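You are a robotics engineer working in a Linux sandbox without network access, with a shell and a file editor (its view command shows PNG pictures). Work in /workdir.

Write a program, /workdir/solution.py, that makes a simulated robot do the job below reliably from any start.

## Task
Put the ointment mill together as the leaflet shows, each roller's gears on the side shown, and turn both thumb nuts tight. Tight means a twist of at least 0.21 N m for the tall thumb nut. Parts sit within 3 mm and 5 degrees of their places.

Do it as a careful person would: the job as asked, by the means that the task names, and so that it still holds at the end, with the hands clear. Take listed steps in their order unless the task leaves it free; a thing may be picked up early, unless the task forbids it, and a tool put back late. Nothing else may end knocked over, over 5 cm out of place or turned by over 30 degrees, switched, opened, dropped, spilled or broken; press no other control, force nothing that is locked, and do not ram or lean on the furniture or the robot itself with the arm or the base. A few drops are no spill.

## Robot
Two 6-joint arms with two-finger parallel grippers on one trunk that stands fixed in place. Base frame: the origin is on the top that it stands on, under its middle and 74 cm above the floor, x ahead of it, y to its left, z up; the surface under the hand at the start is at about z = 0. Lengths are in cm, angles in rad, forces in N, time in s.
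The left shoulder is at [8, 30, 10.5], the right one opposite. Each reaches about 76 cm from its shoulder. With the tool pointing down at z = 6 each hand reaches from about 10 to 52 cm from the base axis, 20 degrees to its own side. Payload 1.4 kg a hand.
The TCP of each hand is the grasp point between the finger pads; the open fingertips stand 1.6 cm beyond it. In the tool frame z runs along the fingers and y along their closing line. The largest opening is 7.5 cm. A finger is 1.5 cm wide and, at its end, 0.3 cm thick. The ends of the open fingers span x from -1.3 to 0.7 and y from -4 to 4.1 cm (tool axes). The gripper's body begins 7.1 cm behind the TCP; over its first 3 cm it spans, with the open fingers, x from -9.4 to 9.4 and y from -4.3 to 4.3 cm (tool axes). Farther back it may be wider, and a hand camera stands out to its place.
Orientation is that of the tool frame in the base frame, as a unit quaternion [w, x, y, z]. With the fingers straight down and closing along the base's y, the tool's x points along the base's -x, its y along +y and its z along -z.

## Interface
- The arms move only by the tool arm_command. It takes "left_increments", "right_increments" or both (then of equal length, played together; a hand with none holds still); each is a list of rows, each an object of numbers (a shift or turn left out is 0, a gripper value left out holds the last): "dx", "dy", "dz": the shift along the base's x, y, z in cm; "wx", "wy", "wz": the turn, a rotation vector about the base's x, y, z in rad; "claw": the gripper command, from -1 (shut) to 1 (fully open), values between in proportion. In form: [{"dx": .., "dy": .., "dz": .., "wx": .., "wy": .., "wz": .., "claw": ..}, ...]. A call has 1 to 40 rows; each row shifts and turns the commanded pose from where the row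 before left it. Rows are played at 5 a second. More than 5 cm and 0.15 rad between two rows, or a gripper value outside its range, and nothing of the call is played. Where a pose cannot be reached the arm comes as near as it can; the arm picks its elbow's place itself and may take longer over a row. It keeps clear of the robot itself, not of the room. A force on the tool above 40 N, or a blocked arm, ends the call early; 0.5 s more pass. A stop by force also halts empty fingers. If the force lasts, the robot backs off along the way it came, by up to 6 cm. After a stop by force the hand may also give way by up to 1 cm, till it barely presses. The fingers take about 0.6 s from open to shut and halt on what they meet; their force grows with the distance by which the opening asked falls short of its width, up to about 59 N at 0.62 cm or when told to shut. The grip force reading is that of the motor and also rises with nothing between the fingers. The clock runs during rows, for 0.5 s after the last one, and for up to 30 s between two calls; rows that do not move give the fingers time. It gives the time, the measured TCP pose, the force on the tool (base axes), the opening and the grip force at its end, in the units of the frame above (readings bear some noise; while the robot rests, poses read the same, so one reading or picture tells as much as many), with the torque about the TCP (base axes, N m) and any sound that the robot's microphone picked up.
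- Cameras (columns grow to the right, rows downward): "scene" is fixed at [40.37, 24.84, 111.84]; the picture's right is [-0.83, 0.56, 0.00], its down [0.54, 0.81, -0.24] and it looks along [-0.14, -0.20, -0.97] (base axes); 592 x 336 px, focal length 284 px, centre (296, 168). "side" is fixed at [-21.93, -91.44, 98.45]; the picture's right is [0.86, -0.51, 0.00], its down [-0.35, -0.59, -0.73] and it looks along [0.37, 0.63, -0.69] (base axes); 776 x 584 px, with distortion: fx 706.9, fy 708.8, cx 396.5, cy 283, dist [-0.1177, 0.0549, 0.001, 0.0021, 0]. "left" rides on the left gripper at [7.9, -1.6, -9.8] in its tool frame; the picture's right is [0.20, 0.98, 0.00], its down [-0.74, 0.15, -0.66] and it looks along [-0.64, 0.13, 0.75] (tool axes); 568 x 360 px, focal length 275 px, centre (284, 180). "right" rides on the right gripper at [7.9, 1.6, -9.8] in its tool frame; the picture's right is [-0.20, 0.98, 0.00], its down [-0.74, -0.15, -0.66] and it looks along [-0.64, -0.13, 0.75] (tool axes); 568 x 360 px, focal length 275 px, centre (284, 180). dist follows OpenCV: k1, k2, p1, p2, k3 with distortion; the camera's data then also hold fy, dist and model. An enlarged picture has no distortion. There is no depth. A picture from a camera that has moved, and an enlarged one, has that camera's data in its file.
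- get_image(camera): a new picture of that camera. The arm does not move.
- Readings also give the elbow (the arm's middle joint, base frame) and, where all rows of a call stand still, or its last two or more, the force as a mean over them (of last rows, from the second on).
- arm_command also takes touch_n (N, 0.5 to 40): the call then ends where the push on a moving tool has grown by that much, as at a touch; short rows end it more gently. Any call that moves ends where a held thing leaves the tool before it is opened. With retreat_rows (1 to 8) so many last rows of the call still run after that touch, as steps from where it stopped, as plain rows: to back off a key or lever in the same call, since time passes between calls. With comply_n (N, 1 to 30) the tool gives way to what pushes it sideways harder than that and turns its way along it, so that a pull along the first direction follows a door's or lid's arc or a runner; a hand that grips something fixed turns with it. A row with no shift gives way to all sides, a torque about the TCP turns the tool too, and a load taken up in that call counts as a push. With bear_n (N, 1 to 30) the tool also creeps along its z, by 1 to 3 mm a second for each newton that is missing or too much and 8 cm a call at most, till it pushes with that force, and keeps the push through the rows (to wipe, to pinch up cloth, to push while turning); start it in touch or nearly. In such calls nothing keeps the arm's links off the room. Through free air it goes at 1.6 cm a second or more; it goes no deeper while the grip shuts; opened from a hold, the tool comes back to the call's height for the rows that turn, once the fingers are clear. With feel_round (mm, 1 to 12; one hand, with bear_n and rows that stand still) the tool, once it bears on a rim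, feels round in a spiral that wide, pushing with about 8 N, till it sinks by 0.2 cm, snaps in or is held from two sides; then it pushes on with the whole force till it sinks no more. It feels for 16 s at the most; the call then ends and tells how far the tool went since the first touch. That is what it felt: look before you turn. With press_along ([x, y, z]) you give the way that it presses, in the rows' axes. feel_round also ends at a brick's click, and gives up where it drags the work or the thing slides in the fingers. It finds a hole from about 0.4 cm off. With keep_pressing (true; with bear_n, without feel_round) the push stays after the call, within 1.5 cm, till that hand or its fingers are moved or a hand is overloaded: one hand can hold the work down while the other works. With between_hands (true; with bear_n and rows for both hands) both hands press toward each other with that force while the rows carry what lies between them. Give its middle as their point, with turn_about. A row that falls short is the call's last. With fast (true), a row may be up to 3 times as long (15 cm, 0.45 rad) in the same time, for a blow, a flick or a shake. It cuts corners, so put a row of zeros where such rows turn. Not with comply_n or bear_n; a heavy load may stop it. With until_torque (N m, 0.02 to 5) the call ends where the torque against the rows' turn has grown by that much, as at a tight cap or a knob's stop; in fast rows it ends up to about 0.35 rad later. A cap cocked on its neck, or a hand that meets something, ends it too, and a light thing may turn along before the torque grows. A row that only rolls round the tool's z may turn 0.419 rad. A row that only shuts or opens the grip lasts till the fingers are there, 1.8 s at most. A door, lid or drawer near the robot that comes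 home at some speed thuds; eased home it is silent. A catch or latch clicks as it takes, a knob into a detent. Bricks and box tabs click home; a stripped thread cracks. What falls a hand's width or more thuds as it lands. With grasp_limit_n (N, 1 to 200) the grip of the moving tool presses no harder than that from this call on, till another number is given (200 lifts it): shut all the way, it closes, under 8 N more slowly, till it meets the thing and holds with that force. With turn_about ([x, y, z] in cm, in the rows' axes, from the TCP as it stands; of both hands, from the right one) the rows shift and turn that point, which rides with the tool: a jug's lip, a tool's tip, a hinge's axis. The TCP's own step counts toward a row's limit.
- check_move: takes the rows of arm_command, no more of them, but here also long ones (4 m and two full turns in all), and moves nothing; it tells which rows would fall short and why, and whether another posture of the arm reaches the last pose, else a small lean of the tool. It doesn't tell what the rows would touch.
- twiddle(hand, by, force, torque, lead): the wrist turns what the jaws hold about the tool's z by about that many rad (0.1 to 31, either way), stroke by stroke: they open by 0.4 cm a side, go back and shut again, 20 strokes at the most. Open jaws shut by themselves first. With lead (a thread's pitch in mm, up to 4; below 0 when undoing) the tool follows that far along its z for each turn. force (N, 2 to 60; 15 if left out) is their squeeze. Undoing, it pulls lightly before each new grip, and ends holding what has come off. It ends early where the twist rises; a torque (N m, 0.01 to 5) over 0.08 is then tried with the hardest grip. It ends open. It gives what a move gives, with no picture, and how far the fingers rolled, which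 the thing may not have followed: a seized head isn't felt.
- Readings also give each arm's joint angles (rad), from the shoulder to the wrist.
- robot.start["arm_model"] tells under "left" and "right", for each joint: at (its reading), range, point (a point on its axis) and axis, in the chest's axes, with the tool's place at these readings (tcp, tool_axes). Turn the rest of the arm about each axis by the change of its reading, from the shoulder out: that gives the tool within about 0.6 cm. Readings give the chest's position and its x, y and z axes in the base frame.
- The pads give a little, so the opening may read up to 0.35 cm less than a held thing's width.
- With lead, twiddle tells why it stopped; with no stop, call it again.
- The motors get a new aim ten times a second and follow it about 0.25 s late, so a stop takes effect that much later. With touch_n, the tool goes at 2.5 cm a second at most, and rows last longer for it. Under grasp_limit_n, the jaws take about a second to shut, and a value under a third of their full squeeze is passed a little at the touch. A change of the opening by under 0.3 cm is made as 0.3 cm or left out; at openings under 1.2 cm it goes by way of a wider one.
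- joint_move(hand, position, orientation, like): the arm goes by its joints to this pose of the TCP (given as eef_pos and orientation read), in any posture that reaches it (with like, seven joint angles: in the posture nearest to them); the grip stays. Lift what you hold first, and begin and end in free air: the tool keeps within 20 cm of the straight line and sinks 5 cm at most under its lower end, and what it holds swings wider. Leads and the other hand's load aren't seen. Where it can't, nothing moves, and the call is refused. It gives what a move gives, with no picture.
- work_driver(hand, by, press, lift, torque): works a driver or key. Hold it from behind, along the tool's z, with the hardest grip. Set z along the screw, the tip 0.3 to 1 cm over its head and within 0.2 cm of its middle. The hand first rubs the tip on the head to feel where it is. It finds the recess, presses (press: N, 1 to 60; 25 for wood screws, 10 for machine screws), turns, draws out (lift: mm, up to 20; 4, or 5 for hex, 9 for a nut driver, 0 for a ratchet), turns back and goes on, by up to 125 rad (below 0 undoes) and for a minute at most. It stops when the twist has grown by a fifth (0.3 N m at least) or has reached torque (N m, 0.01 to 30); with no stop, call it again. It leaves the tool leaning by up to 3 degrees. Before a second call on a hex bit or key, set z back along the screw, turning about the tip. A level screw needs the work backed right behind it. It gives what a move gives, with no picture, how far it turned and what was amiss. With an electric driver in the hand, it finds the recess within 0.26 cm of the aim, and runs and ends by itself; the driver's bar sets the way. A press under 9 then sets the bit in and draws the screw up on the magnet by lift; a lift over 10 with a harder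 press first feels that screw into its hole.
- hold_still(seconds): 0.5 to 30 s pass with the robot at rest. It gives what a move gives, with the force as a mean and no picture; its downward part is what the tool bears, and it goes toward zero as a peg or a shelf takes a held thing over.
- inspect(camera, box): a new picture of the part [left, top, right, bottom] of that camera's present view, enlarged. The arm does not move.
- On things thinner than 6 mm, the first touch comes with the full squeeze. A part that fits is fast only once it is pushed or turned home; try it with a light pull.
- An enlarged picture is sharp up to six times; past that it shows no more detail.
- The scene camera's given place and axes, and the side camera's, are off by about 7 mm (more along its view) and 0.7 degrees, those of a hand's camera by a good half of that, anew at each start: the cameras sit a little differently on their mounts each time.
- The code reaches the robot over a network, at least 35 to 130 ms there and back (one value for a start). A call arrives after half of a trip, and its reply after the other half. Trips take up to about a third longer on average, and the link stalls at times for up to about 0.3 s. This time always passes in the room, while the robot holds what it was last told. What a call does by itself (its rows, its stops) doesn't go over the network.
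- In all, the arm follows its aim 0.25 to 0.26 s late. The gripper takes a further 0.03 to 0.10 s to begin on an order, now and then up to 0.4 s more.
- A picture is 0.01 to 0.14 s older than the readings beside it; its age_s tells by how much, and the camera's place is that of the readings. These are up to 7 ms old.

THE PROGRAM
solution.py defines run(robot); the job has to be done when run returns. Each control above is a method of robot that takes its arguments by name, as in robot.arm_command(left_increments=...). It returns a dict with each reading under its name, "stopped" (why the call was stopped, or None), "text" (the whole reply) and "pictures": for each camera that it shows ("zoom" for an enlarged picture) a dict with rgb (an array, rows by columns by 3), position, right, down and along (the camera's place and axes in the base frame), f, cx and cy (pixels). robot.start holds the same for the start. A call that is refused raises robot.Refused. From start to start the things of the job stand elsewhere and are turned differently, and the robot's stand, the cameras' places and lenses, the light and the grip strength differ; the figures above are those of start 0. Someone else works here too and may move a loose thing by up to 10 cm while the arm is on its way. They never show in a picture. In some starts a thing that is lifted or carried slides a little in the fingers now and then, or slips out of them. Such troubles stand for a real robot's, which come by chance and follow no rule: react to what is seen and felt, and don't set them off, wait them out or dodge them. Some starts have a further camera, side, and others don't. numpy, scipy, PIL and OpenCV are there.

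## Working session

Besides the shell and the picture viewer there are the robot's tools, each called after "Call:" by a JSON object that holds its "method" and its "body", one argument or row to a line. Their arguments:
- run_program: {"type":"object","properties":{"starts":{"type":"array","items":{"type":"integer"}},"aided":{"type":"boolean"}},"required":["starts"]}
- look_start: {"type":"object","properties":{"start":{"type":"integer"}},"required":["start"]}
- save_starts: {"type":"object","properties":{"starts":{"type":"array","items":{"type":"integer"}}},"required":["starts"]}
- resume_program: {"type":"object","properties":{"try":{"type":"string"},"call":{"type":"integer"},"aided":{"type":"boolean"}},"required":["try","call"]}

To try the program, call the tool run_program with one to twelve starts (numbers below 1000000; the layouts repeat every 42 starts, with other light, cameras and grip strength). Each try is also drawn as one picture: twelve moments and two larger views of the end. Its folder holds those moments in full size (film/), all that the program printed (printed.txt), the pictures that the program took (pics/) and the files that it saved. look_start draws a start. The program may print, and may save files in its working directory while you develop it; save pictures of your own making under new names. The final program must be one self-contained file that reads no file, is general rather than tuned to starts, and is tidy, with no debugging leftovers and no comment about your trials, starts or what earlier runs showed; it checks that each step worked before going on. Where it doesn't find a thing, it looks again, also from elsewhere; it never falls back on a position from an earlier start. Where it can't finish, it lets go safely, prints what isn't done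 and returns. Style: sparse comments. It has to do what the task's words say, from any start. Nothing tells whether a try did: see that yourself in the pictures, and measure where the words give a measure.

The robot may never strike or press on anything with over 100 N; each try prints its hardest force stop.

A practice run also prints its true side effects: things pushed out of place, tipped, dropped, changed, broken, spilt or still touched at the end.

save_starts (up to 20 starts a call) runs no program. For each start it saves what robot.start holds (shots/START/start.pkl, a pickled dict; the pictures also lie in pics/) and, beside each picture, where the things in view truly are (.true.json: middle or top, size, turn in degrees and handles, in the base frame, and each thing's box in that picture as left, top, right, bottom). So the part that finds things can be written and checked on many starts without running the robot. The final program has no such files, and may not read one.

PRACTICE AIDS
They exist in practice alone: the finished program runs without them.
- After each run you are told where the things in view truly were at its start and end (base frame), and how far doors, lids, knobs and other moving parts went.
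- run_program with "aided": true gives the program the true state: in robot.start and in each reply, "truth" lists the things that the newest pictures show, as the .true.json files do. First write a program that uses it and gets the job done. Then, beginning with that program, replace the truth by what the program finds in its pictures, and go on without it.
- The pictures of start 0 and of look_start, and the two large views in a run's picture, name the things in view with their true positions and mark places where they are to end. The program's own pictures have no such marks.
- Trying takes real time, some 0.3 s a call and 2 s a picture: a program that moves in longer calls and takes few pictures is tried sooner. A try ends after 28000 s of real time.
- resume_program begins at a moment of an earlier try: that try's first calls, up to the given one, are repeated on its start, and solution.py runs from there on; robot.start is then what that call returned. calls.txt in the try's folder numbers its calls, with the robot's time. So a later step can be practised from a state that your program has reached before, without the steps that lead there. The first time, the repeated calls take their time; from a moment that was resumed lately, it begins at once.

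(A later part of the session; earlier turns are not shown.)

```bash
cd /workdir && wc -l src/*.py && cat src/a_base.py src/b_geom.py src/c_parts.py
```

```text
   93 src/a_base.py
  119 src/b_geom.py
  142 src/c_parts.py
  240 src/d_view.py
  218 src/e_arm.py
  297 src/f_bench.py
  300 src/g_job.py
 1409 total
"""Assembles the ointment mill: pan, three rollers, two bars, hopper, two thumb nuts, chute."""
import collections
import functools
import itertools

import cv2
import numpy as np
from scipy.optimize import least_squares
from scipy.sparse.csgraph import dijkstra
from scipy.spatial import ConvexHull
from scipy.spatial.transform import Rotation

cv2.setNumThreads(1)
PI = np.pi
EX, EY, EZ = np.eye(3)
BOTH = (1, -1)
norm = np.linalg.norm
rng = np.random.default_rng(0)


class Trouble(Exception):
    """A step did not work."""


# ---------------------------------------------------------------- poses (4 x 4, or stacks of them)

def turn(axis, angle):
    i, j = (axis + 1) % 3, (axis + 2) % 3
    T = np.zeros(np.shape(angle) + (4, 4))
    T[..., axis, axis] = T[..., 3, 3] = 1
    T[..., i, i] = T[..., j, j] = np.cos(angle)
    T[..., j, i] = np.sin(angle)
    T[..., i, j] = -T[..., j, i]
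    return T


def rx(angle):
    return turn(0, angle)


def ry(angle):
    return turn(1, angle)


def rz(angle):
    return turn(2, angle)


def shift(x=0.0, y=0.0, z=0.0):
    T = np.zeros(np.broadcast(x, y, z).shape + (4, 4)) + np.eye(4)
    T[..., 0, 3], T[..., 1, 3], T[..., 2, 3] = x, y, z
    return T


def pose(R, p=(0, 0, 0)):
    T = shift(*p)
    T[:3, :3] = R
    return T


def inv(T):
    return np.linalg.inv(T)


def apply(T, P):
    P = np.asarray(P, float)
    return P @ T[..., :3, :3].swapaxes(-1, -2) + (T[..., :3, 3] if P.ndim == 1 else T[..., None, :3, 3])


def unit(v):
    v = np.asarray(v, float)
    return v / np.maximum(norm(v, axis=-1, keepdims=True), 1e-12)


def rotvec(T):
    return Rotation.from_matrix(T[..., :3, :3]).as_rotvec()


def nudge(d):
    """The pose given by a shift d[:3] and a rotation vector d[3:]."""
    return pose(cv2.Rodrigues(np.array(d[3:], float))[0], d[:3])


def gap(A, B):
    """The nudge, in the axes of A, that leads from A to B."""
    D = inv(A) @ B
    return np.concatenate([D[..., :3, 3], rotvec(D)], -1)


def about(point, T):
    return shift(*point) @ T @ shift(*-np.asarray(point))


# ---------------------------------------------------------------- solid models

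class Solid:
    """The convex hull of some points. The edges of a smooth one show only on its outline."""

    def __init__(self, corners, bevel=0.03, smooth=False):
        self.corners = np.array(corners, float)
        hull = ConvexHull(self.corners)
        self.planes = np.unique(hull.equations.round(6), axis=0)
        self.edges = []
        for i, others in enumerate(hull.neighbors):
            for j in others[others > i]:
                n1, n2 = hull.equations[[i, j], :3]
                if n1 @ n2 < 0.9999:
                    crease = n1 @ n2 < 0.8 and not smooth
                    self.edges.append((*self.corners[np.intersect1d(*hull.simplices[[i, j]])], n1, n2, bevel, crease))


def prism(polygon, axis, lo, hi, **options):
    """A polygon drawn out along an axis; its coordinates are the two axes that follow."""
    return Solid([np.roll((w, u, v), axis) for u, v in polygon for w in (lo, hi)], **options)


def box(x, y, z, **options):
    return Solid(list(itertools.product(x, y, z)), **options)


def circle(centre, radius, n):
    a = np.arange(n) * 2 * PI / n
    return np.c_[np.cos(a), np.sin(a)] * radius * (1 + 2.5 / n ** 2) + centre


def drum(centre, radius, axis, lo, hi, **options):
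    return prism(circle(centre, radius, 12 if radius < 0.8 else 28), axis, lo, hi, **options)


def rim(centre, radius, z):
    """The edges round the mouth of an upright hole."""
    ring = np.c_[circle(centre, radius, 14), np.full(14, z)]
    return [(a, b, EZ, EZ, 0.0, True) for a, b in zip(ring, np.roll(ring, -1, 0))]


class Model:
    """A union of solids, with points strewn along its edges."""

    def __init__(self, solids, extra=(), step=0.3):
        self.solids = solids
        planes = np.vstack([s.planes for s in solids]).astype(np.float32)
        self.normals, self.offsets = planes[:, :3].T.copy(), planes[:, 3]
        self.first = np.cumsum([0] + [len(s.planes) for s in solids[:-1]])
        self.corners = np.vstack([s.corners for s in solids])
        self.lo, self.hi = self.corners.min(0), self.corners.max(0)
        self.middle, self.radius = (self.lo + self.hi) / 2, norm(self.hi - self.lo) / 2
        rows = []
        for a, b, n1, n2, *style in [edge for s in solids for edge in s.edges] + list(extra):
            length = norm(b - a)
            n = max(1, round(length / step / max(1.0, (length / 3) ** 0.5)))
            rows += [np.r_[a + (b - a) * (i + 0.5) / n, (b - a) / length, n1, n2, style] for i in range(n)]
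        rows = np.array(rows)
        p, n1, n2 = rows[:, :3], rows[:, 6:9], rows[:, 9:12]
        dot = (n1 * n2).sum(1, keepdims=True)
        (under1, over1), (under2, over2) = ([self.depth(p + 0.04 * unit(a - dot * b) + lift * b) > 0
                                             for lift in (-0.004, 0.004)] for a, b in ((n1, n2), (n2, n1)))
        drawn_on = dot[:, 0] > 0.9999
        keep = drawn_on | ~((under1 & ~over1) | (under2 & ~over2) | (under1 & under2))
        self.p, self.t, self.n1, self.n2, self.bevel, crease = np.split(rows[keep], (3, 6, 9, 12, 13), axis=1)
        self.crease = crease[:, 0] > 0

    def depth(self, P):
        """How far points lie inside; outside it is below 0 by at most the distance."""
        return -np.maximum.reduceat(np.float32(P) @ self.normals + self.offsets, self.first, axis=1).min(1)

    def distance(self, P, reach):
        """How far points are from it; beyond the reach, from its bounding box."""
        d = norm(np.maximum(np.maximum(self.lo - P, P - self.hi), 0), axis=1)
        near = np.flatnonzero(d < reach)
        for i in np.array_split(near, 1 + len(near) // 4000):
            d[i] = np.maximum(np.where(d[i] > 0, d[i], -np.inf), -self.depth(P[i]))
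        return d

    def skin(self):
        grid = np.stack(np.meshgrid(*(np.arange(a + 0.1, b, 1.5) for a, b in zip(self.lo, self.hi))), -1).reshape(-1, 3)
        P = np.vstack([self.corners, self.p, grid[abs(self.depth(grid) - 0.5) < 0.5]])
        return P[np.unique((P / 0.7).round(), axis=0, return_index=True)[1]]

    def surface(self):
        faces = np.vstack([s.corners[ConvexHull(s.corners).simplices] for s in self.solids])
        areas = norm(np.cross(faces[:, 1] - faces[:, 0], faces[:, 2] - faces[:, 0]), axis=1)
        return (rng.choice(faces, 800, p=areas / areas.sum()) * rng.dirichlet((1, 1, 1), 800)[..., None]).sum(1)

    def hides(self, eye, P, grow=0.0):
        """Which of the points it covers, seen from the eye."""
        length = norm(eye - P, axis=1, keepdims=True)
        ray = (eye - P) / length
        hidden = np.zeros(len(P), bool)
        near = np.flatnonzero(norm(np.cross(ray, self.middle - P), axis=1) < self.radius + grow)
        rate = np.float32(ray[near]) @ self.normals
        rate[rate == 0] = 1e-9
        t = (np.float32(grow - 0.004) - self.offsets - np.float32(P[near]) @ self.normals) / rate
        enter = np.maximum.reduceat(np.where(rate < 0, t, -np.inf), self.first, axis=1)
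        leave = np.minimum.reduceat(np.where(rate > 0, t, np.inf), self.first, axis=1)
        hidden[near] = (np.maximum(enter, 0.12) < np.minimum(leave, length[near])).any(1)
        return hidden

    def outline(self, eye, every=1):
        """Points and directions of the edges that show from the eye."""
        view = eye - self.p
        f1, f2 = (view * self.n1).sum(1) > 0, (view * self.n2).sum(1) > 0
        i = np.flatnonzero((f1 != f2) | (f1 & self.crease))[::every]
        i = i[~self.hides(eye, self.p[i])]
        n1, n2, t = self.n1[i], self.n2[i], self.t[i]
        across = unit(np.cross(t, view[i]))
        sign = np.where((across * (n1 + n2)).sum(1, keepdims=True) < 0, -1, 1)
        out = np.where((f1 != f2)[i, None], across * sign, unit(n1 + n2))
        return self.p[i] + self.bevel[i] * (out - (n1 + n2) / (1 + (n1 * n2).sum(1, keepdims=True))), t * sign


# ---------------------------------------------------------------- the parts (cm; x, y as in the assembled mill)

SLOTS = (6.7, 2.5, -1.7)
STUD_X, STUD_Y, STUD_TOP = 4.6, 6.25, 14.3
FLOOR, WALL_TOP, AXLE = 3.0, 11.5, 8.5
TIP = 1.5


def slotted(lo, hi, slots):
    """The spans that the slots leave standing."""
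    ends = sorted([lo, hi] + [slot + 0.55 * s for slot in slots for s in BOTH])
    return zip(ends[::2], ends[1::2])


def pin(centre, foot, top, taper, tip):
    return Solid([(*p, z) for radius, z in ((0.28, foot), (0.28, top - taper), (tip, top)) for p in circle(centre, radius, 12)], smooth=True)


def frame_model():
    solids = [box((-10.1, 10.1), (-8.48, 8.48), (0.5, FLOOR), bevel=0.3),
              box((-4.29, -4.04), (-5.45, 5.45), (FLOOR, 3.13)), box((8.6, 9.1), (-5.55, 5.55), (FLOOR, 4.15))]
    for s in BOTH:
        y, low, top = (5.55 * s, 6.95 * s), AXLE - 0.5, WALL_TOP
        solids += [pin((-7.35, 6.41 * s), FLOOR, 4.52, 0.3, 0.1), pin((STUD_X, STUD_Y * s), top, STUD_TOP + 0.03, 0.13, 0.19),
                   box((-4.1, 9.1), y, (FLOOR, low))]
        solids += [prism([(low, a), (low, b), (top - 0.3, b), (top, b - 0.3), (top, a + 0.3), (top - 0.3, a)],
                         1, *y, bevel=0.06) for a, b in slotted(-4.1, 9.1, SLOTS)]
    return Model(solids)


def rack_model():
    solids = [box((-7, 7), (-12.42, 12.42), (0, 0.3), bevel=0.1)]
    for s in BOTH:
        x = (5.86 * s, 6.66 * s)
        solids += [box(x, (-12.42, 7.28), (0.3, 3.4))]
        solids += [box(x, y, (3.4, 4.48)) for y in slotted(-12.42, 7.28, [T[1, 3] for T in CRADLES])]
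    return Model(solids)


def roller_model(*discs):
    end = max(8.28, *(x for _, x, _ in discs))
    return Model([drum((0, 0), 2.08, 0, -5.22, 5.22, bevel=0.25), drum((0, 0), 0.48, 0, -8.28, end)]
                 + [drum((0, 0), radius, 0, a, b, bevel=0.1) for radius, a, b in discs])


def pan_model():
    def ring(inset):
        return [(x * 5.45 + (0.65 - inset) * np.cos(a), y * 4.66 + (0.65 - inset) * np.sin(a))
                for k, (x, y) in enumerate(((1, 1), (-1, 1), (-1, -1), (1, -1))) for a in (k + np.arange(3) / 2) * PI / 2]
    outer, inner = ring(0), ring(0.25)
    return Model([prism([outer[i - 1], outer[i], inner[i], inner[i - 1]], 2, 0.05, 1.8, bevel=0.13, smooth=True) for i in range(12)]
                 + [prism(ring(0.15), 2, 0.12, 0.3, smooth=True)])


def bar_model():
    legs = [box((x - 0.49, x + 0.49), (-0.69, 0.69), (0, 2.41), bevel=0.06) for x in (-4.2, 0, 4.2)]
    return Model([box((-6.2, 6.2), (-0.71, 0.71), (2.41, 3.6), bevel=0.06)] + legs, rim((2.1, 0), 0.377, 3.6))


def hopper_model():
    solids, holes = [], []
    for s in BOTH:
        solids += [box((1.85 * s, 2.19 * s), (-4.79, 4.79), (0, 3.7)), box((-1.85, 1.85), (4.45 * s, 4.79 * s), (0, 3.7)),
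                   box((-1.2, 1.2), (4.79 * s, 7.4 * s), (2.0, 2.4))]
        holes += rim((0, STUD_Y * s), 0.397, 2.4)
    return Model(solids, holes)


def nut_model():
    return Model([drum((0, 0), 0.734, 2, 0, 1.58), drum((0, 0), 1.38, 2, 1.58, 2.89, bevel=0.08)], rim((0, 0), 0.33, 2.89))


def chute_model():
    solids, holes = [prism([(1.63, -2.64), (5.26, 2.92), (5.1, 3.02), (1.47, -2.54)], 1, -4.6, 4.6)], []
    for s in BOTH:
        solids += [prism([(0, -2.8), (0, 2.2), (6.3, 2.2), (6.56, 1.94), (6.56, -0.11), (3.57, -2.8)], 1, 4.6 * s, 5.2 * s,
                         bevel=0.08), box((-1.4, 0.6), (5.2 * s, 7.4 * s), (0, 0.75), bevel=0.06)]
        holes += rim((-0.4, 6.4 * s), 0.375, 0.75)
    return Model(solids, holes)


def fingers(opening, pieces=4):
    sections = ((1.46, -0.53, 0, 0.27), (-1.19, -2.86, 0.02, 0.75), (-3.7, -5.1, 0.3, 1.78), (-5.6, -9.4, 0.3, 2.5),
                (-7.1, -9.4, 0, 1.5))
    return [Solid([(x, s * (opening / 2 + y), z) for z, back, *faces in sections[i:i + 2] for x in (back, 0.58) for y in faces])
            for s in BOTH for i in range(pieces)]


@functools.lru_cache(None)
def hand_model(side, opening):
    """The whole hand, and the part of it that its own camera sees."""
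    seen = fingers(opening) + [box((-9.6, 0.7), (-4.3, 4.3), (-9.6, -7.1))]
    rod = [(x, y + a, z + b) for x, y, z in ((-1.5, 0, -12.3), (8, -1.7 * side, -11)) for a, b in circle((0, 0), 0.5, 4)]
    return Model(seen + [prism(circle((-4.4, 0), 3, 8), 2, -17, -9.6), Solid(rod),
                         box((7.4, 9.7), (-0.5 * side, -2.9 * side), (-11.7, -9.3))]), Model(seen)


def grips_at(points, across, pitches, bite):
    """Tool poses that close along `across`'s y, with the finger ends `bite` past each point, both ways round."""
    return [shift(*point) @ across @ rz(way) @ ry(PI + pitch) @ shift(z=bite - TIP)
            for point in points for way in HALVES for pitch in np.radians(pitches)]


class Kind:
    """A sort of thing: its shape and colour, its symmetries, how it may lie and how it may be held."""

    def __init__(self, name, model, colour, turns=None, rests=(), grips=(), width=0.0, slack=2.0, weight=0.3, plain=0):
        self.name, self.model, self.colour, self.width, self.slack, self.weight = name, model, colour, width, slack, weight
        self.painted = Model(model.solids[plain:]) if plain else model
        self.turns = np.eye(4)[None] if turns is None else turns
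        self.rests = [np.eye(4)] + [shift(z=-apply(T, model.corners)[:, 2].min()) @ T for T in rests]
        self.grips = np.array(grips)


def roller(colour, *discs):
    return Kind(colour + " roller", roller_model(*discs), colour, rx(ALL_ROUND), width=4.15, slack=1.7, weight=4.6, plain=2,
                grips=grips_at([(0, 0, 0)], rz(0), range(-50, 11, 10), 0.6))


HALVES, ALL_ROUND, PITCHES = np.array([0, PI]), np.arange(48) * PI / 24, range(-50, 21, 10)
CRADLES = [shift(0, y, 3.9) for y in (-9.95, -2.45, 5.05)]
FRAME = Kind("frame", frame_model(), "blue")
LEAFLET = Kind("leaflet", Model([prism([(0, -9.65), (0, 9.65), (26.5, 4.6)], 1, -21, 21)]), "pale")
RACK = Kind("rack", rack_model(), "pale")
FULL_RACK = Kind("rack", Model(RACK.model.solids + [drum(T[1:3, 3], 2.08, 0, -5.22, 5.22, bevel=0.25) for T in CRADLES]), "pale")
RED = roller("red", (2.62, -8.16, -7.24), (3.17, 8.87, 10.09))
YELLOW = roller("yellow", (1.63, -8.16, -7.24), (2.62, 7.24, 8.16))
GREEN = roller("green", (1.63, 7.24, 8.16))
ROLLERS = (RED, YELLOW, GREEN)
PAN = Kind("drip pan", pan_model(), "pale", rz(HALVES), width=0.33, slack=1.4, weight=0.8,
           grips=grips_at([(-6, y, 1.2) for y in (-2.6, -1.3, 0, 1.3, 2.6)], rz(PI / 2), PITCHES, 0.5)
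           + grips_at([(0, 5.2, 1.2)], rz(0), PITCHES, 0.5))
BAR = Kind("bearing bar", bar_model(), "yellow", width=1.4, weight=2.2,
           grips=grips_at([(x, 0, 3.1) for x in (0, -4.2, 4.2)], rz(0), PITCHES, 0.35))
HOPPER = Kind("hopper", hopper_model(), "pale", rz(HALVES), width=4.4, grips=grips_at([(0, 0, 2.4)], rz(PI / 2), PITCHES, 1.0))
NUT = Kind("thumb nut", nut_model(), "black", rz(ALL_ROUND), width=2.75, slack=2.4,
           grips=grips_at([(0, 0, 2.35)], rz(0), PITCHES, 0.5)[:len(PITCHES)])
CHUTE = Kind("chute", chute_model(), "pale", width=0.6, slack=1.8,
             grips=grips_at([(0.2, 4.9 * s, 5.3) for s in BOTH], rz(0), PITCHES, 0.6))
LOOSE = (*ROLLERS, PAN, CHUTE, HOPPER, BAR, BAR, NUT, NUT)
```

```bash
cd /workdir && cat src/d_view.py src/e_arm.py
```

```text
# ---------------------------------------------------------------- pictures

Match = collections.namedtuple("Match", "T share count")


def camera_pose(picture):
    U, _, V = np.linalg.svd(np.array([picture[axis] for axis in ("right", "down", "along")]).T)
    return pose(U @ V, picture["position"])


def grown(mask, pixels):
    kernel = cv2.getStructuringElement(cv2.MORPH_ELLIPSE, (2 * pixels + 1,) * 2)
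    return cv2.dilate(mask.astype(np.uint8), kernel) > 0


class View:
    """A picture with its pinhole camera. `covers` are the (model, pose, growth) of all that may stand in the way."""

    def __init__(self, rgb, camera, f, centre):
        self.rgb, self.camera, self.f, self.centre = np.ascontiguousarray(rgb), camera, f, np.array(centre)
        self.size = np.array(rgb.shape[1::-1])
        self.seen = np.ones(rgb.shape[:2], bool)
        self.table_colour = None

    @property
    def eye(self):
        return self.camera[:3, 3]

    def project(self, P):
        P = apply(inv(self.camera), P)
        return np.clip(P[..., :2] / np.maximum(P[..., 2:], 0.01) * self.f + self.centre, -2e4, 2e4)

    def ground(self, uv, z=0.0):
        """Where the rays of these pixels reach the height z."""
        ray = np.insert((uv - self.centre) / self.f, 2, 1, axis=-1) @ self.camera[:3, :3].T
        return self.eye + ray * (z - self.eye[2]) / np.minimum(ray[..., 2:], -0.05)

    def at(self, image, uv):
        u, v = np.moveaxis(np.clip(uv, 0, self.size - 1).astype(int), -1, 0)
        return image[v, u]

    def shows(self, P, covers=()):
        uv = self.project(P)
        shown = ((uv > 3) & (uv < self.size - 3)).all(1) & self.at(self.seen, uv)
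        for model, T, growth in covers:
            back = inv(T)
            shown[shown] = ~model.hides(apply(back, self.eye), apply(back, P[shown]), growth)
        return shown

    def silhouette(self, model, T, corner=(0, 0), size=None, scale=1.0):
        image = np.zeros((self.size if size is None else size)[::-1], np.uint8)
        for solid in model.solids:
            uv = (self.project(apply(T, solid.corners)) - corner) * scale - 0.5
            cv2.fillConvexPoly(image, cv2.convexHull(np.int32(uv * 8)), 1, shift=3)
        return image > 0

    def colours(self):
        """Masks of the colours, told by how they differ from the table's."""
        smooth = cv2.GaussianBlur(self.rgb.astype(np.float32), (0, 0), 1.2)
        r, g, b = np.moveaxis(np.log((smooth + 6) / np.float32(self.table_colour + 6)), -1, 0)
        u, v, dark = r - g, b - g, r + g + b < -1.8
        bare = (np.hypot(u, v) < 0.075) & ~dark
        neutral = (np.hypot(u - 0.13, v - 0.09) < 0.12) & ~bare
        return dict(bare=bare, pale=neutral, black=neutral & dark, blue=(v - u > 0.13) & (v > 0.12),
                    yellow=(v < -0.25) & (u > 0.12), red=(u > 0.55) & (v > -0.25), green=u < -0.2)

    def image(self):
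        """The picture in units of its own grain."""
        image = cv2.GaussianBlur(np.sqrt(self.rgb + np.float32(10)), (0, 0), 0.7)
        steps = norm(image[::4, 2::4] - image[::4, :-2:4], axis=2)[self.seen[::4, 2::4]]
        return image / max(float(np.percentile(steps, 40)), 0.06)

    def edges(self, model, T, covers=(), every=1):
        """The model's visible edge points, their pixels and their normals in the picture."""
        P, t = model.outline(apply(inv(T), self.eye), every)
        shown = self.shows(apply(T, P), covers)
        P, ahead = apply(T, P[shown]), apply(T, (P + 0.01 * t)[shown])
        uv = self.project(P)
        return P, uv, unit(self.project(ahead) - uv)[:, ::-1] * (1, -1)

    def steps(self, uv, normals, reach):
        """Offsets and weights of the steps in colour along the normals."""
        s = np.arange(-reach - 2, reach + 3)
        lines = uv[:, None] + s[:, None] * normals[:, None] - 0.5
        profile = sum(cv2.remap(self.image, np.float32(lines + k * normals[:, None, ::-1] * (1, -1)), None, cv2.INTER_LINEAR,
                                borderMode=cv2.BORDER_REPLICATE) for k in (-2, 0, 2)) / 3
        rise = norm(profile[:, 2:] - profile[:, :-2], axis=2)
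        a, b, c = rise[:, :-2], rise[:, 1:-1], rise[:, 2:]
        offsets = s[2:-2] + np.clip(0.5 * (a - c) / np.minimum(a - 2 * b + c, -1e-6), -0.5, 0.5)
        return offsets, ((b >= a) & (b > c)) * np.clip(1 - 1.3 / np.maximum(b, 1), 0, 1)

    def fit(self, model, prior, spread, covers=(), start=None, pivot=None, reaches=(10, 7, 4, 3, 3)):
        """Lays the model's edges on the picture's. The prior is off by about `spread`, in the pivot's axes.

        Gives the pose, the share of the visible edge points that were found, and their count."""
        pivot = shift(*apply(prior, model.middle)) if pivot is None else pivot
        T, share = prior if start is None else start, 0.0
        stiffness = np.diag(np.array(spread) ** -2.0)
        for reach in reaches:
            P, uv, normals = self.edges(model, T, covers)
            if len(P) < 12:
                return Match(T, 0.0, len(P))
            offsets, strengths = self.steps(uv, normals, reach)
            moved = T @ inv(prior) @ pivot
            C = apply(inv(self.camera), P)
            slope = np.c_[normals, -(normals * C[:, :2]).sum(1) / C[:, 2]] * self.f / C[:, 2:] @ (inv(self.camera) @ moved)[:3, :3]
            J, d, pull = np.c_[slope, np.cross(apply(inv(moved), P), slope)], np.zeros(6), stiffness @ gap(moved, pivot)
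            for width in reach * np.array([0.5, 0.4, 0.3, 0.3]):
                near = strengths * np.exp(-0.5 * ((offsets - (J @ d)[:, None]) / width) ** 2)
                best = near.argmax(1)[:, None]
                weights = near.max(1) / (2 * width) ** 2 * min(1, 200 / len(P))
                d = np.linalg.solve(J.T * weights @ J + stiffness,
                                    J.T * weights @ np.take_along_axis(offsets, best, 1)[:, 0] + pull)
            T = moved @ nudge(d) @ inv(moved) @ T
            share = (np.exp(-0.5 * (offsets - (J @ d)[:, None]) ** 2) * np.minimum(strengths / 0.6, 1)).max(1).sum() / (len(P) + 4)
        return Match(T, share, len(P))

    def best_fit(self, model, prior, spread, covers, starts, pivot=None):
        """The best fit from these starts, and from others strewn round the best so far."""
        pivot = shift(*apply(prior, model.middle)) if pivot is None else pivot

        def merit(found):
            return found.share - 0.01 * ((gap(pivot, found.T @ inv(prior) @ pivot) / spread) ** 2).sum()

        best = max((self.fit(model, prior, spread, covers, start, pivot) for start in starts), key=merit)
        for d in rng.normal(0, np.minimum(np.multiply(spread, 0.6), [0.3] * 3 + [0.04] * 3), (5, 6)):
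            start = pivot @ nudge(d) @ inv(pivot) @ best.T
            best = max(best, self.fit(model, prior, spread, covers, start, pivot, (7, 5, 4, 3, 3)), key=merit)
        return best

    def search(self, model, poses, reach, covers=()):
        """These poses, best first, each shifted across the picture by up to the reach to where its edges suit."""
        smooth = cv2.GaussianBlur(self.image, (0, 0), 2.2)
        gx, gy = cv2.Sobel(smooth, -1, 1, 0), cv2.Sobel(smooth, -1, 0, 1)
        xx, xy, yy = (gx * gx).sum(2), (gx * gy).sum(2), (gy * gy).sum(2)
        field = (xx - yy + 2j * xy) / (xx + yy + 30)
        found = [(-1.0, poses[0])]
        for T in poses:
            P, uv, normals = self.edges(model, T, covers, 1 + len(model.p) // 700)
            if len(P) >= 12:
                per_cm = self.f / apply(inv(self.camera), P)[:, 2].mean()
                span = np.arange(-round(reach * per_cm / 3), round(reach * per_cm / 3) + 1) * 3
                moves = np.stack(np.meshgrid(span, span), -1).reshape(-1, 2)
                scores = (self.at(field, uv + moves[:, None]) @ (normals @ (1, -1j)) ** 2).real / len(P)
                move = self.camera[:3, :2] @ moves[scores.argmax()] / per_cm
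                found.append((scores.max(), shift(*move) @ T))
        return [T for _, T in sorted(found, key=lambda pair: -pair[0])][:len(poses)]

    def painted(self, kind, T, covers=()):
        """The share of the thing's visible painted side that has its colour."""
        P = apply(T, kind.painted.surface)
        uv = self.project(P[self.shows(P, [*covers, (kind.model, T, 0)])])
        return (self.at(self.colours[kind.colour], uv).sum() + 3) / (len(uv) + 5)

    def hole(self, T, covers=()):
        """How plainly a bar at T shows its hole: below 0 where there is none, 0 where that cannot be seen."""
        line = apply(T, np.linspace((0.9, 0, 3.6), (3.3, 0, 3.6), 17))
        if not self.shows(line[5:12], covers).all():
            return 0.0
        red = self.at(self.rgb[..., 0], self.project(line[self.shows(line, covers)])) + 5.0
        return np.log(np.median(red) / red.min()) - 0.12


class Plan(View):
    """Pictures from one place, laid out on the table's plane."""
    CELL = 0.13

    def __init__(self, eye):
        size = np.int32(np.array([156, 78]) / self.CELL)
        super().__init__(np.zeros((*size[::-1], 3), np.uint8), shift(*eye) @ rz(-PI / 2) @ rx(PI), eye[2] / self.CELL,
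                         (np.array([78, 76]) - eye[1::-1]) / self.CELL)
        self.seen[:] = False

    def shade(self, parts, margin):
        return grown(np.any([self.seen & False] + [self.silhouette(model, T) for model, T, *_ in parts], axis=0), margin)

    def paste(self, view, wanted):
        corners = view.size * np.float32([(0.3, 0.3), (0.7, 0.3), (0.7, 0.7), (0.3, 0.7)])
        H = cv2.getPerspectiveTransform(np.float32(corners - 0.5), np.float32(self.project(view.ground(corners)) - 0.5))
        size = tuple(self.size.tolist())
        inside = wanted & (cv2.warpPerspective(np.uint8(view.seen) * 255, H, size) == 255)
        self.rgb[inside] = cv2.warpPerspective(view.rgb, H, size)[inside]
        self.seen |= inside
        for stale in ("colours", "image", "table"):
            vars(self).pop(stale, None)

    def table(self):
        """The table's top, with all that stands on it."""
        _, labels, stats, _ = cv2.connectedComponentsWithStats(np.uint8(~grown(~(self.colours["bare"] & self.seen), 3)))
        large = np.r_[False, stats[1:, cv2.CC_STAT_AREA] > 3000]
        points = cv2.findNonZero(np.uint8(large[labels]))
        top = np.zeros(self.seen.shape, np.uint8)
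        return top > 0 if points is None else cv2.fillConvexPoly(top, cv2.convexHull(points), 1) > 0

    def guesses(self, kind, taken, rests):
        """Poses, best first, at which the thing's silhouette suits a patch of its colour."""
        free = self.seen & self.table & ~taken
        patches = np.uint8(self.colours[kind.colour] & free)
        _, labels, stats, centres = cv2.connectedComponentsWithStats(cv2.morphologyEx(patches, cv2.MORPH_OPEN, np.ones((3, 3))))
        layers = [(kind.painted, self.colours[kind.colour])] + [(kind.model, ~self.colours["bare"])] * (kind.painted is not kind.model)
        fields = [np.where(mask, np.float32(1), np.float32(-1)) * free for _, mask in layers]
        scale, found = min(1.0, 3.5 / kind.model.radius), []
        half = np.full(2, int(kind.model.radius * 1.5 / self.CELL * scale))
        for rest, label in itertools.product(rests, range(1, len(stats))):
            area, middle = stats[label, cv2.CC_STAT_AREA] * scale ** 2, apply(rest, kind.model.middle)
            place = self.ground(centres[label], middle[2])
            poses = shift(*place) @ rz(np.linspace(-0.3, 0.3, 13) if kind is LEAFLET else ALL_ROUND) @ shift(*-middle) @ rest
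            corner = centres[label] - half / scale
            if area < 0.25 * self.silhouette(kind.painted, poses[0], corner, 2 * half, scale).sum():
                continue
            M = np.c_[np.eye(2) * scale, 2 * half - centres[label] * scale]
            windows = [cv2.warpAffine(field, M, tuple((4 * half).tolist())) for field in fields]
            turned = []
            for T in poses:
                shapes = [np.float32(self.silhouette(model, T, corner, 2 * half, scale)) for model, _ in layers]
                suits = sum(cv2.matchTemplate(w, s, cv2.TM_CCORR) / (s.sum() + 1) for w, s in zip(windows, shapes)) / len(layers)
                _, score, _, spot = cv2.minMaxLoc(suits)
                there = self.ground(centres[label] + (spot - half) / scale, middle[2])
                turned.append((score - 0.5 * max(0, 1 - shapes[0].sum() / area), shift(*there - place) @ T))
            scores = np.array([score for score, _ in turned])
            peaks = np.flatnonzero(scores >= np.max([np.roll(scores, k) for k in range(-3, 4)], axis=0))
            found += [turned[i] for i in sorted(peaks, key=lambda i: -scores[i])[:4]]
        return sorted(found, key=lambda guess: -guess[0])

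    def find(self, kind, taken, covers, rests):
        """The pose of a thing of this kind that lies on the table, or None."""
        best, spread = (0.55, None), (2, 2, 0.01, 0.002, 0.002, 0.2)
        for suits, guess in self.guesses(kind, taken, rests)[:8 + 4 * len(rests)]:
            T, share, _ = self.fit(kind.model, guess, spread, covers)
            if (share > 0.35 or kind is LEAFLET) and (share + suits) / 2 > best[0] and T[0, 3] > 6:
                best = ((share + suits) / 2, T)
        if best[1] is not None:
            turned = about(apply(best[1], kind.model.middle), rz(np.linspace(-0.12, 0.12, 7))) @ best[1]
            T = self.best_fit(kind.model, best[1], spread, covers, self.search(kind.model, turned, 1, covers)[:3] + [best[1]]).T
            return max(T @ rz(HALVES), key=self.hole) if kind is BAR else T


# ---------------------------------------------------------------- arms

LOW = np.array([-2.4, -1.2, 0.5, -1.5, -1.3, -2.03])
HIGH = np.array([2.4, 1.9, 2.9, 1.5, 1.3, 2.03])
STANCES = np.array([(2.0, -0.2, 1.5, 1.4, 0, 0), (0.1, -0.65, 1.8, 1.4, 0, 0), (1.1, -0.65, 1.8, 1.4, 0, 0),
                    (0.0, 0.5, 0.7, 1.4, 0, 0), (0.8, 0.55, 0.7, 1.4, 0, 0), (1.8, 0.55, 0.7, 1.4, 0, 0)])
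WRIST_TO_TOOL = ry(PI) @ shift(4.4, 0, 16.63)
FRICTION = np.array([0.010, 0.0175, 0.018, 0.021, 0.016, 0.016])
SHOULDER, STEERING = np.eye(6)[1], [0, 3, 4, 5]
STIFFNESS = np.array([8000, 8000, 8000, 1000, 1000, 1000])
LEAST_STEP = np.array([0.003, 0.007, 0.010, 0.005, 0.006, 0.004])
STEP_SCATTER = np.array([0.002, 0.004, 0.006, 0.003, 0.002, 0.002])
SWING = np.array([0.009, 0, 0, 0.028, 0.015, 0.03])
FULL_OPENING = 7.5
LINKS = [Model([box((-3.5, 3.5), (-4.5, 4.5), (-3, 30))]), Model([box((-3.5, 28), (-4.5, 4.5), (-3, 9.5))]),
         Model([box((-4, 4), (-4, 4), (-10.5, 3.5))])]


class Arm:
    """One arm. Its true joint angles q are those read plus offsets that are found by looking."""

    def __init__(self, robot, name, side):
        self.robot, self.name, self.side = robot, name, side
        self.correction = np.eye(4)
        self.offset = np.zeros(6)
        self.stiction = {way: np.full(6, 0.005) for way in BOTH}
        self.load = self.hold = None
        self.note(robot.start)
        self.aim = self.read
        self.mount = inv(self.tool) @ camera_pose(robot.start["pictures"][name])

    @property
    def base(self):
        return self.correction @ shift(6, 30 * self.side, 10.5)

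    def links(self, q):
        q = np.asarray(q, float)
        shoulder = self.base @ rz(q[..., 0]) @ shift(2) @ ry(q[..., 1])
        elbow = shoulder @ shift(z=26.4) @ ry(q[..., 2] - PI / 2)
        forearm = elbow @ shift(24.5, 0, 6) @ ry(q[..., 3] - PI / 2)
        return shoulder, elbow, forearm, forearm @ shift(z=-7.4) @ rx(q[..., 4]) @ rz(q[..., 5]) @ WRIST_TO_TOOL

    def fk(self, q):
        return self.links(q)[3]

    def ik(self, T):
        W = inv(self.base) @ T @ inv(WRIST_TO_TOOL)
        swing = np.arctan2(W[..., 1, 3], W[..., 0, 3])
        W = rz(-swing) @ W
        pitch = np.arctan2(W[..., 0, 2], W[..., 2, 2])
        r, z = W[..., 0, 3] - 2 + 7.4 * np.sin(pitch), W[..., 2, 3] + 7.4 * np.cos(pitch)
        upper, fore = 26.4, np.hypot(24.5, 6)
        bend = np.arccos(np.clip((r * r + z * z - upper ** 2 - fore ** 2) / (2 * upper * fore), -1, 1))
        lean = np.arctan2(r, z) - np.arctan2(fore * np.sin(bend), upper + fore * np.cos(bend))
        bend = bend + np.arctan2(6, 24.5)
        return np.stack([swing, lean, bend, pitch + PI - lean - bend, -np.arcsin(np.clip(W[..., 1, 2], -1, 1)),
                         np.arctan2(W[..., 1, 0], W[..., 1, 1])], -1)

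    def reach(self, T):
        """Joint angles for tool poses, leaned outward about the finger ends as far as the joints need."""
        for _ in range(8):
            q = self.ik(T)
            excess = np.maximum((q - self.offset - HIGH)[..., 3], (LOW + self.offset - q)[..., 2]) + 0.01
            hinge = shift(*np.moveaxis(apply(T, (0, 0, TIP)), -1, 0)) @ rz(q[..., 0])
            T = hinge @ ry(-0.4 * np.clip(excess, 0, 0.3)) @ inv(hinge) @ T
        return q

    def reserve(self, q):
        """How far these angles are from the joints' ends."""
        return np.minimum(q - self.offset - LOW, HIGH + self.offset - q).min(-1)

    @property
    def q(self):
        return self.read + self.offset

    @property
    def tool(self):
        return self.fk(self.q)

    def friction(self, q):
        """How far each motor's aim has to lead for the joint to move."""
        return FRICTION + 0.0176 * SHOULDER * np.maximum(np.sin(q[..., 1:2]), -0.6)

    def sag(self, q):
        """What the motors' aim needs on top of these angles to bear the weight."""
        own = np.array([0, -0.004, -0.003, 0, 0, 0])
        if not self.load:
            return own
        heights = apply(self.fk(q[..., None, :] + 1e-4 * np.eye(7, 6)) @ self.hold, self.load.model.middle)[..., 2]
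        return own + self.load.kind.weight * (heights[..., :6] - heights[..., 6:]) / 1e-4 / STIFFNESS

    @property
    def hand(self):
        return hand_model(self.side, round(max(self.opening, 0) * 5) / 5)

    def body(self, q):
        return list(zip(LINKS + [self.hand[0]], self.links(q)))

    def stance(self, i=0):
        return STANCES[i] * (self.side, 1, 1, 1, 1, 1) + self.offset

    def note(self, reply):
        w, x, y, z = reply[self.name + "_orientation"]
        self.read = self.ik(self.correction @ pose(Rotation.from_quat([x, y, z, w]).as_matrix(), reply[self.name + "_eef_pos"]))
        self.opening = reply[self.name + "_gripper_width"]
        self.force, self.moment = (np.array(reply[self.name + key]) for key in ("_ft_force", "_moment"))

    def command(self, rows, **options):
        reply = self.robot.arm_command(**{self.name + "_increments": rows}, **options)
        self.note(reply)
        return reply["stopped"] or next((key for key in reply if "out of reach" in key), None)

    def play(self, aims):
        """Drives the motors through these aims, a row for each where the step allows."""
        rows = []
        for aim in np.clip(aims, LOW - 0.025, HIGH + 0.025):
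            for n in itertools.count(2):
                T = inv(self.correction) @ self.fk(np.linspace(self.aim, aim, n))
                moves, turns = np.diff(T[:, :3, 3], axis=0), rotvec(T[1:] @ inv(T[:-1]))
                if norm(moves, axis=1).max() < 4.9 and norm(turns, axis=1).max() < 0.147:
                    break
            rows += [dict(zip(("dx", "dy", "dz", "wx", "wy", "wz"), row)) for row in np.c_[moves, turns].tolist()]
            self.aim = aim
        for first in range(0, len(rows), 40):
            stopped = self.command(rows[first:first + 40])
            if stopped:
                self.aim = self.read
                raise Trouble(f"the {self.name} arm stopped: {stopped}")

    def jump(self, q):
        """Goes there by the robot's own joint move, after which the motors' aim is known exactly."""
        T = inv(self.correction) @ self.fk(q - self.offset)
        x, y, z, w = Rotation.from_matrix(T[:3, :3]).as_quat()
        self.note(self.robot.joint_move(hand=self.name, position=T[:3, 3].tolist(), orientation=[w, x, y, z]))
        self.aim = q - self.offset

    def follow(self, path):
        """Follows joint angles, with each motor's aim leading by its friction."""
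        path = np.vstack([self.q, path])
        lead = self.friction(path[1:]) * np.clip(np.diff(path, axis=0) / 0.001, -1, 1)
        path = path - self.offset + self.sag(path)
        self.play([path[0] + 0.7 * lead[0], *(path[1:] + lead), path[-1] + lead[-1], path[-1]])

    def line(self, goal, step=0.8):
        """Moves the tool straight to the goal."""
        d = gap(self.tool, goal)
        n = int(max(norm(d[:3]), 20 * norm(d[3:])) / step) + 1
        path = self.reach(np.array([self.tool @ nudge(d * (i + 1) / n) for i in range(n)]))
        if self.reserve(path).min() < -0.03:
            raise Trouble(f"the {self.name} arm does not reach there")
        self.follow(path)

    def pulse(self, step):
        """Makes the joints slip by a small step, and learns how hard each sticks."""
        before, way = self.read, np.sign(step)
        centre = before + self.sag(self.q) + step
        lead = way * (self.friction(self.q) + np.where(way > 0, self.stiction[1], self.stiction[-1]))
        self.play([centre + lead, centre + lead, centre])
        short = np.clip((step - self.read + before) * way, -0.008, 0.008)
        for s in BOTH:
            self.stiction[s] = np.clip(self.stiction[s] + 0.6 * short * (way == s), -0.008, 0.022)

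    def miss(self, goal, points, tolerance, coast):
        """How far these points of the tool are from the goal, in tolerances, and how each joint changes that.

        With coast, the goal lies lower and is to be reached later by the shoulder alone."""
        T = self.fk(self.q + 1e-4 * np.eye(7, 6))
        rows = np.c_[((apply(T, points) - apply(goal, points)) / tolerance).reshape(7, -1), gap(goal, T)[:, 3:] / 0.04]
        off, J = rows[6], (rows[:6] - rows[6]).T / 1e-4
        heights = np.arange(len(points)) * 3 + 2
        return [x - coast * np.multiply.outer(J[:, 1], x[heights].sum(0) / J[heights, 1].sum()) for x in (off, J)]

    def trim(self, goal, points, tolerance, coast=False, tries=8):
        """Pulses joints till the points are within the tolerance, along the base's axes. Gives the count of pulses."""
        joints = STEERING if coast else range(6)
        for attempt in range(tries + 1):
            off, J = self.miss(goal, points, tolerance, coast)
            if abs(off).max() < 1 + 0.6 * attempt / tries or attempt == tries:
                return attempt
            options = []
            for used in (list(c) for n in range(1, 7) for c in itertools.combinations(joints, n)):
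                step, d = np.zeros(6), np.linalg.lstsq(J[:, used], -off, rcond=None)[0]
                step[used] = np.sign(d) * np.clip(abs(d), LEAST_STEP[used], 0.06)
                options.append((norm(off + J @ step) ** 2 + norm(J[:, used] * STEP_SCATTER[used]) ** 2, step))
            self.pulse(min(options, key=lambda option: option[0])[1])

    def steer(self, goal, points):
        """The step of base and wrist that puts these points over the goal."""
        off, J = self.miss(goal, points, 0.15, True)
        return np.linalg.lstsq(J[:, STEERING], -off, rcond=None)[0].clip(-0.04, 0.04) @ np.eye(6)[STEERING]

    def lowering(self, depth):
        return SHOULDER * depth / (norm(self.tool[:2, 3] - self.base[:2, 3]) - 2)

    def dip(self, depth):
        """Lowers the tool by the shoulder alone, while friction holds the other joints."""
        step = self.lowering(depth)
        lead = self.friction(self.q) * np.sign(step)
        self.play(self.read + self.sag(self.q) + [*np.linspace(lead, step + lead, 4), step + lead, step])

    def jiggle(self, step, depth, size):
        """Bears down by the shoulder while base and wrist take a step and swing about it, swelling and dying away."""
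        rows, press = np.arange(36)[:, None], self.lowering(depth)
        waves = np.sin(2 * PI * rows / (5.0, 3.3, 1, 5.6, 6.3, 4.4) + rng.uniform(0, 2 * PI, 6))
        swing = (FRICTION * (SWING > 0) + size * SWING * np.sin(PI * rows / 35)) * waves + 0.4 * press * (waves - 1)
        down = self.friction(self.q) * SHOULDER + press
        self.play(self.read + step + self.sag(self.q) + [*(swing + down), down, down, press])

    def claw(self, opening, force=200):
        self.command([{"claw": float(np.clip(2 * opening / FULL_OPENING - 1, -1, 1))}, {"dx": 0.0}], grasp_limit_n=force)

    def holds(self, kind):
        return max(0.1, kind.width - 0.5) < self.opening < kind.width + 0.4

    def rest(self):
        self.note(self.robot.hold_still(seconds=0.5))
```

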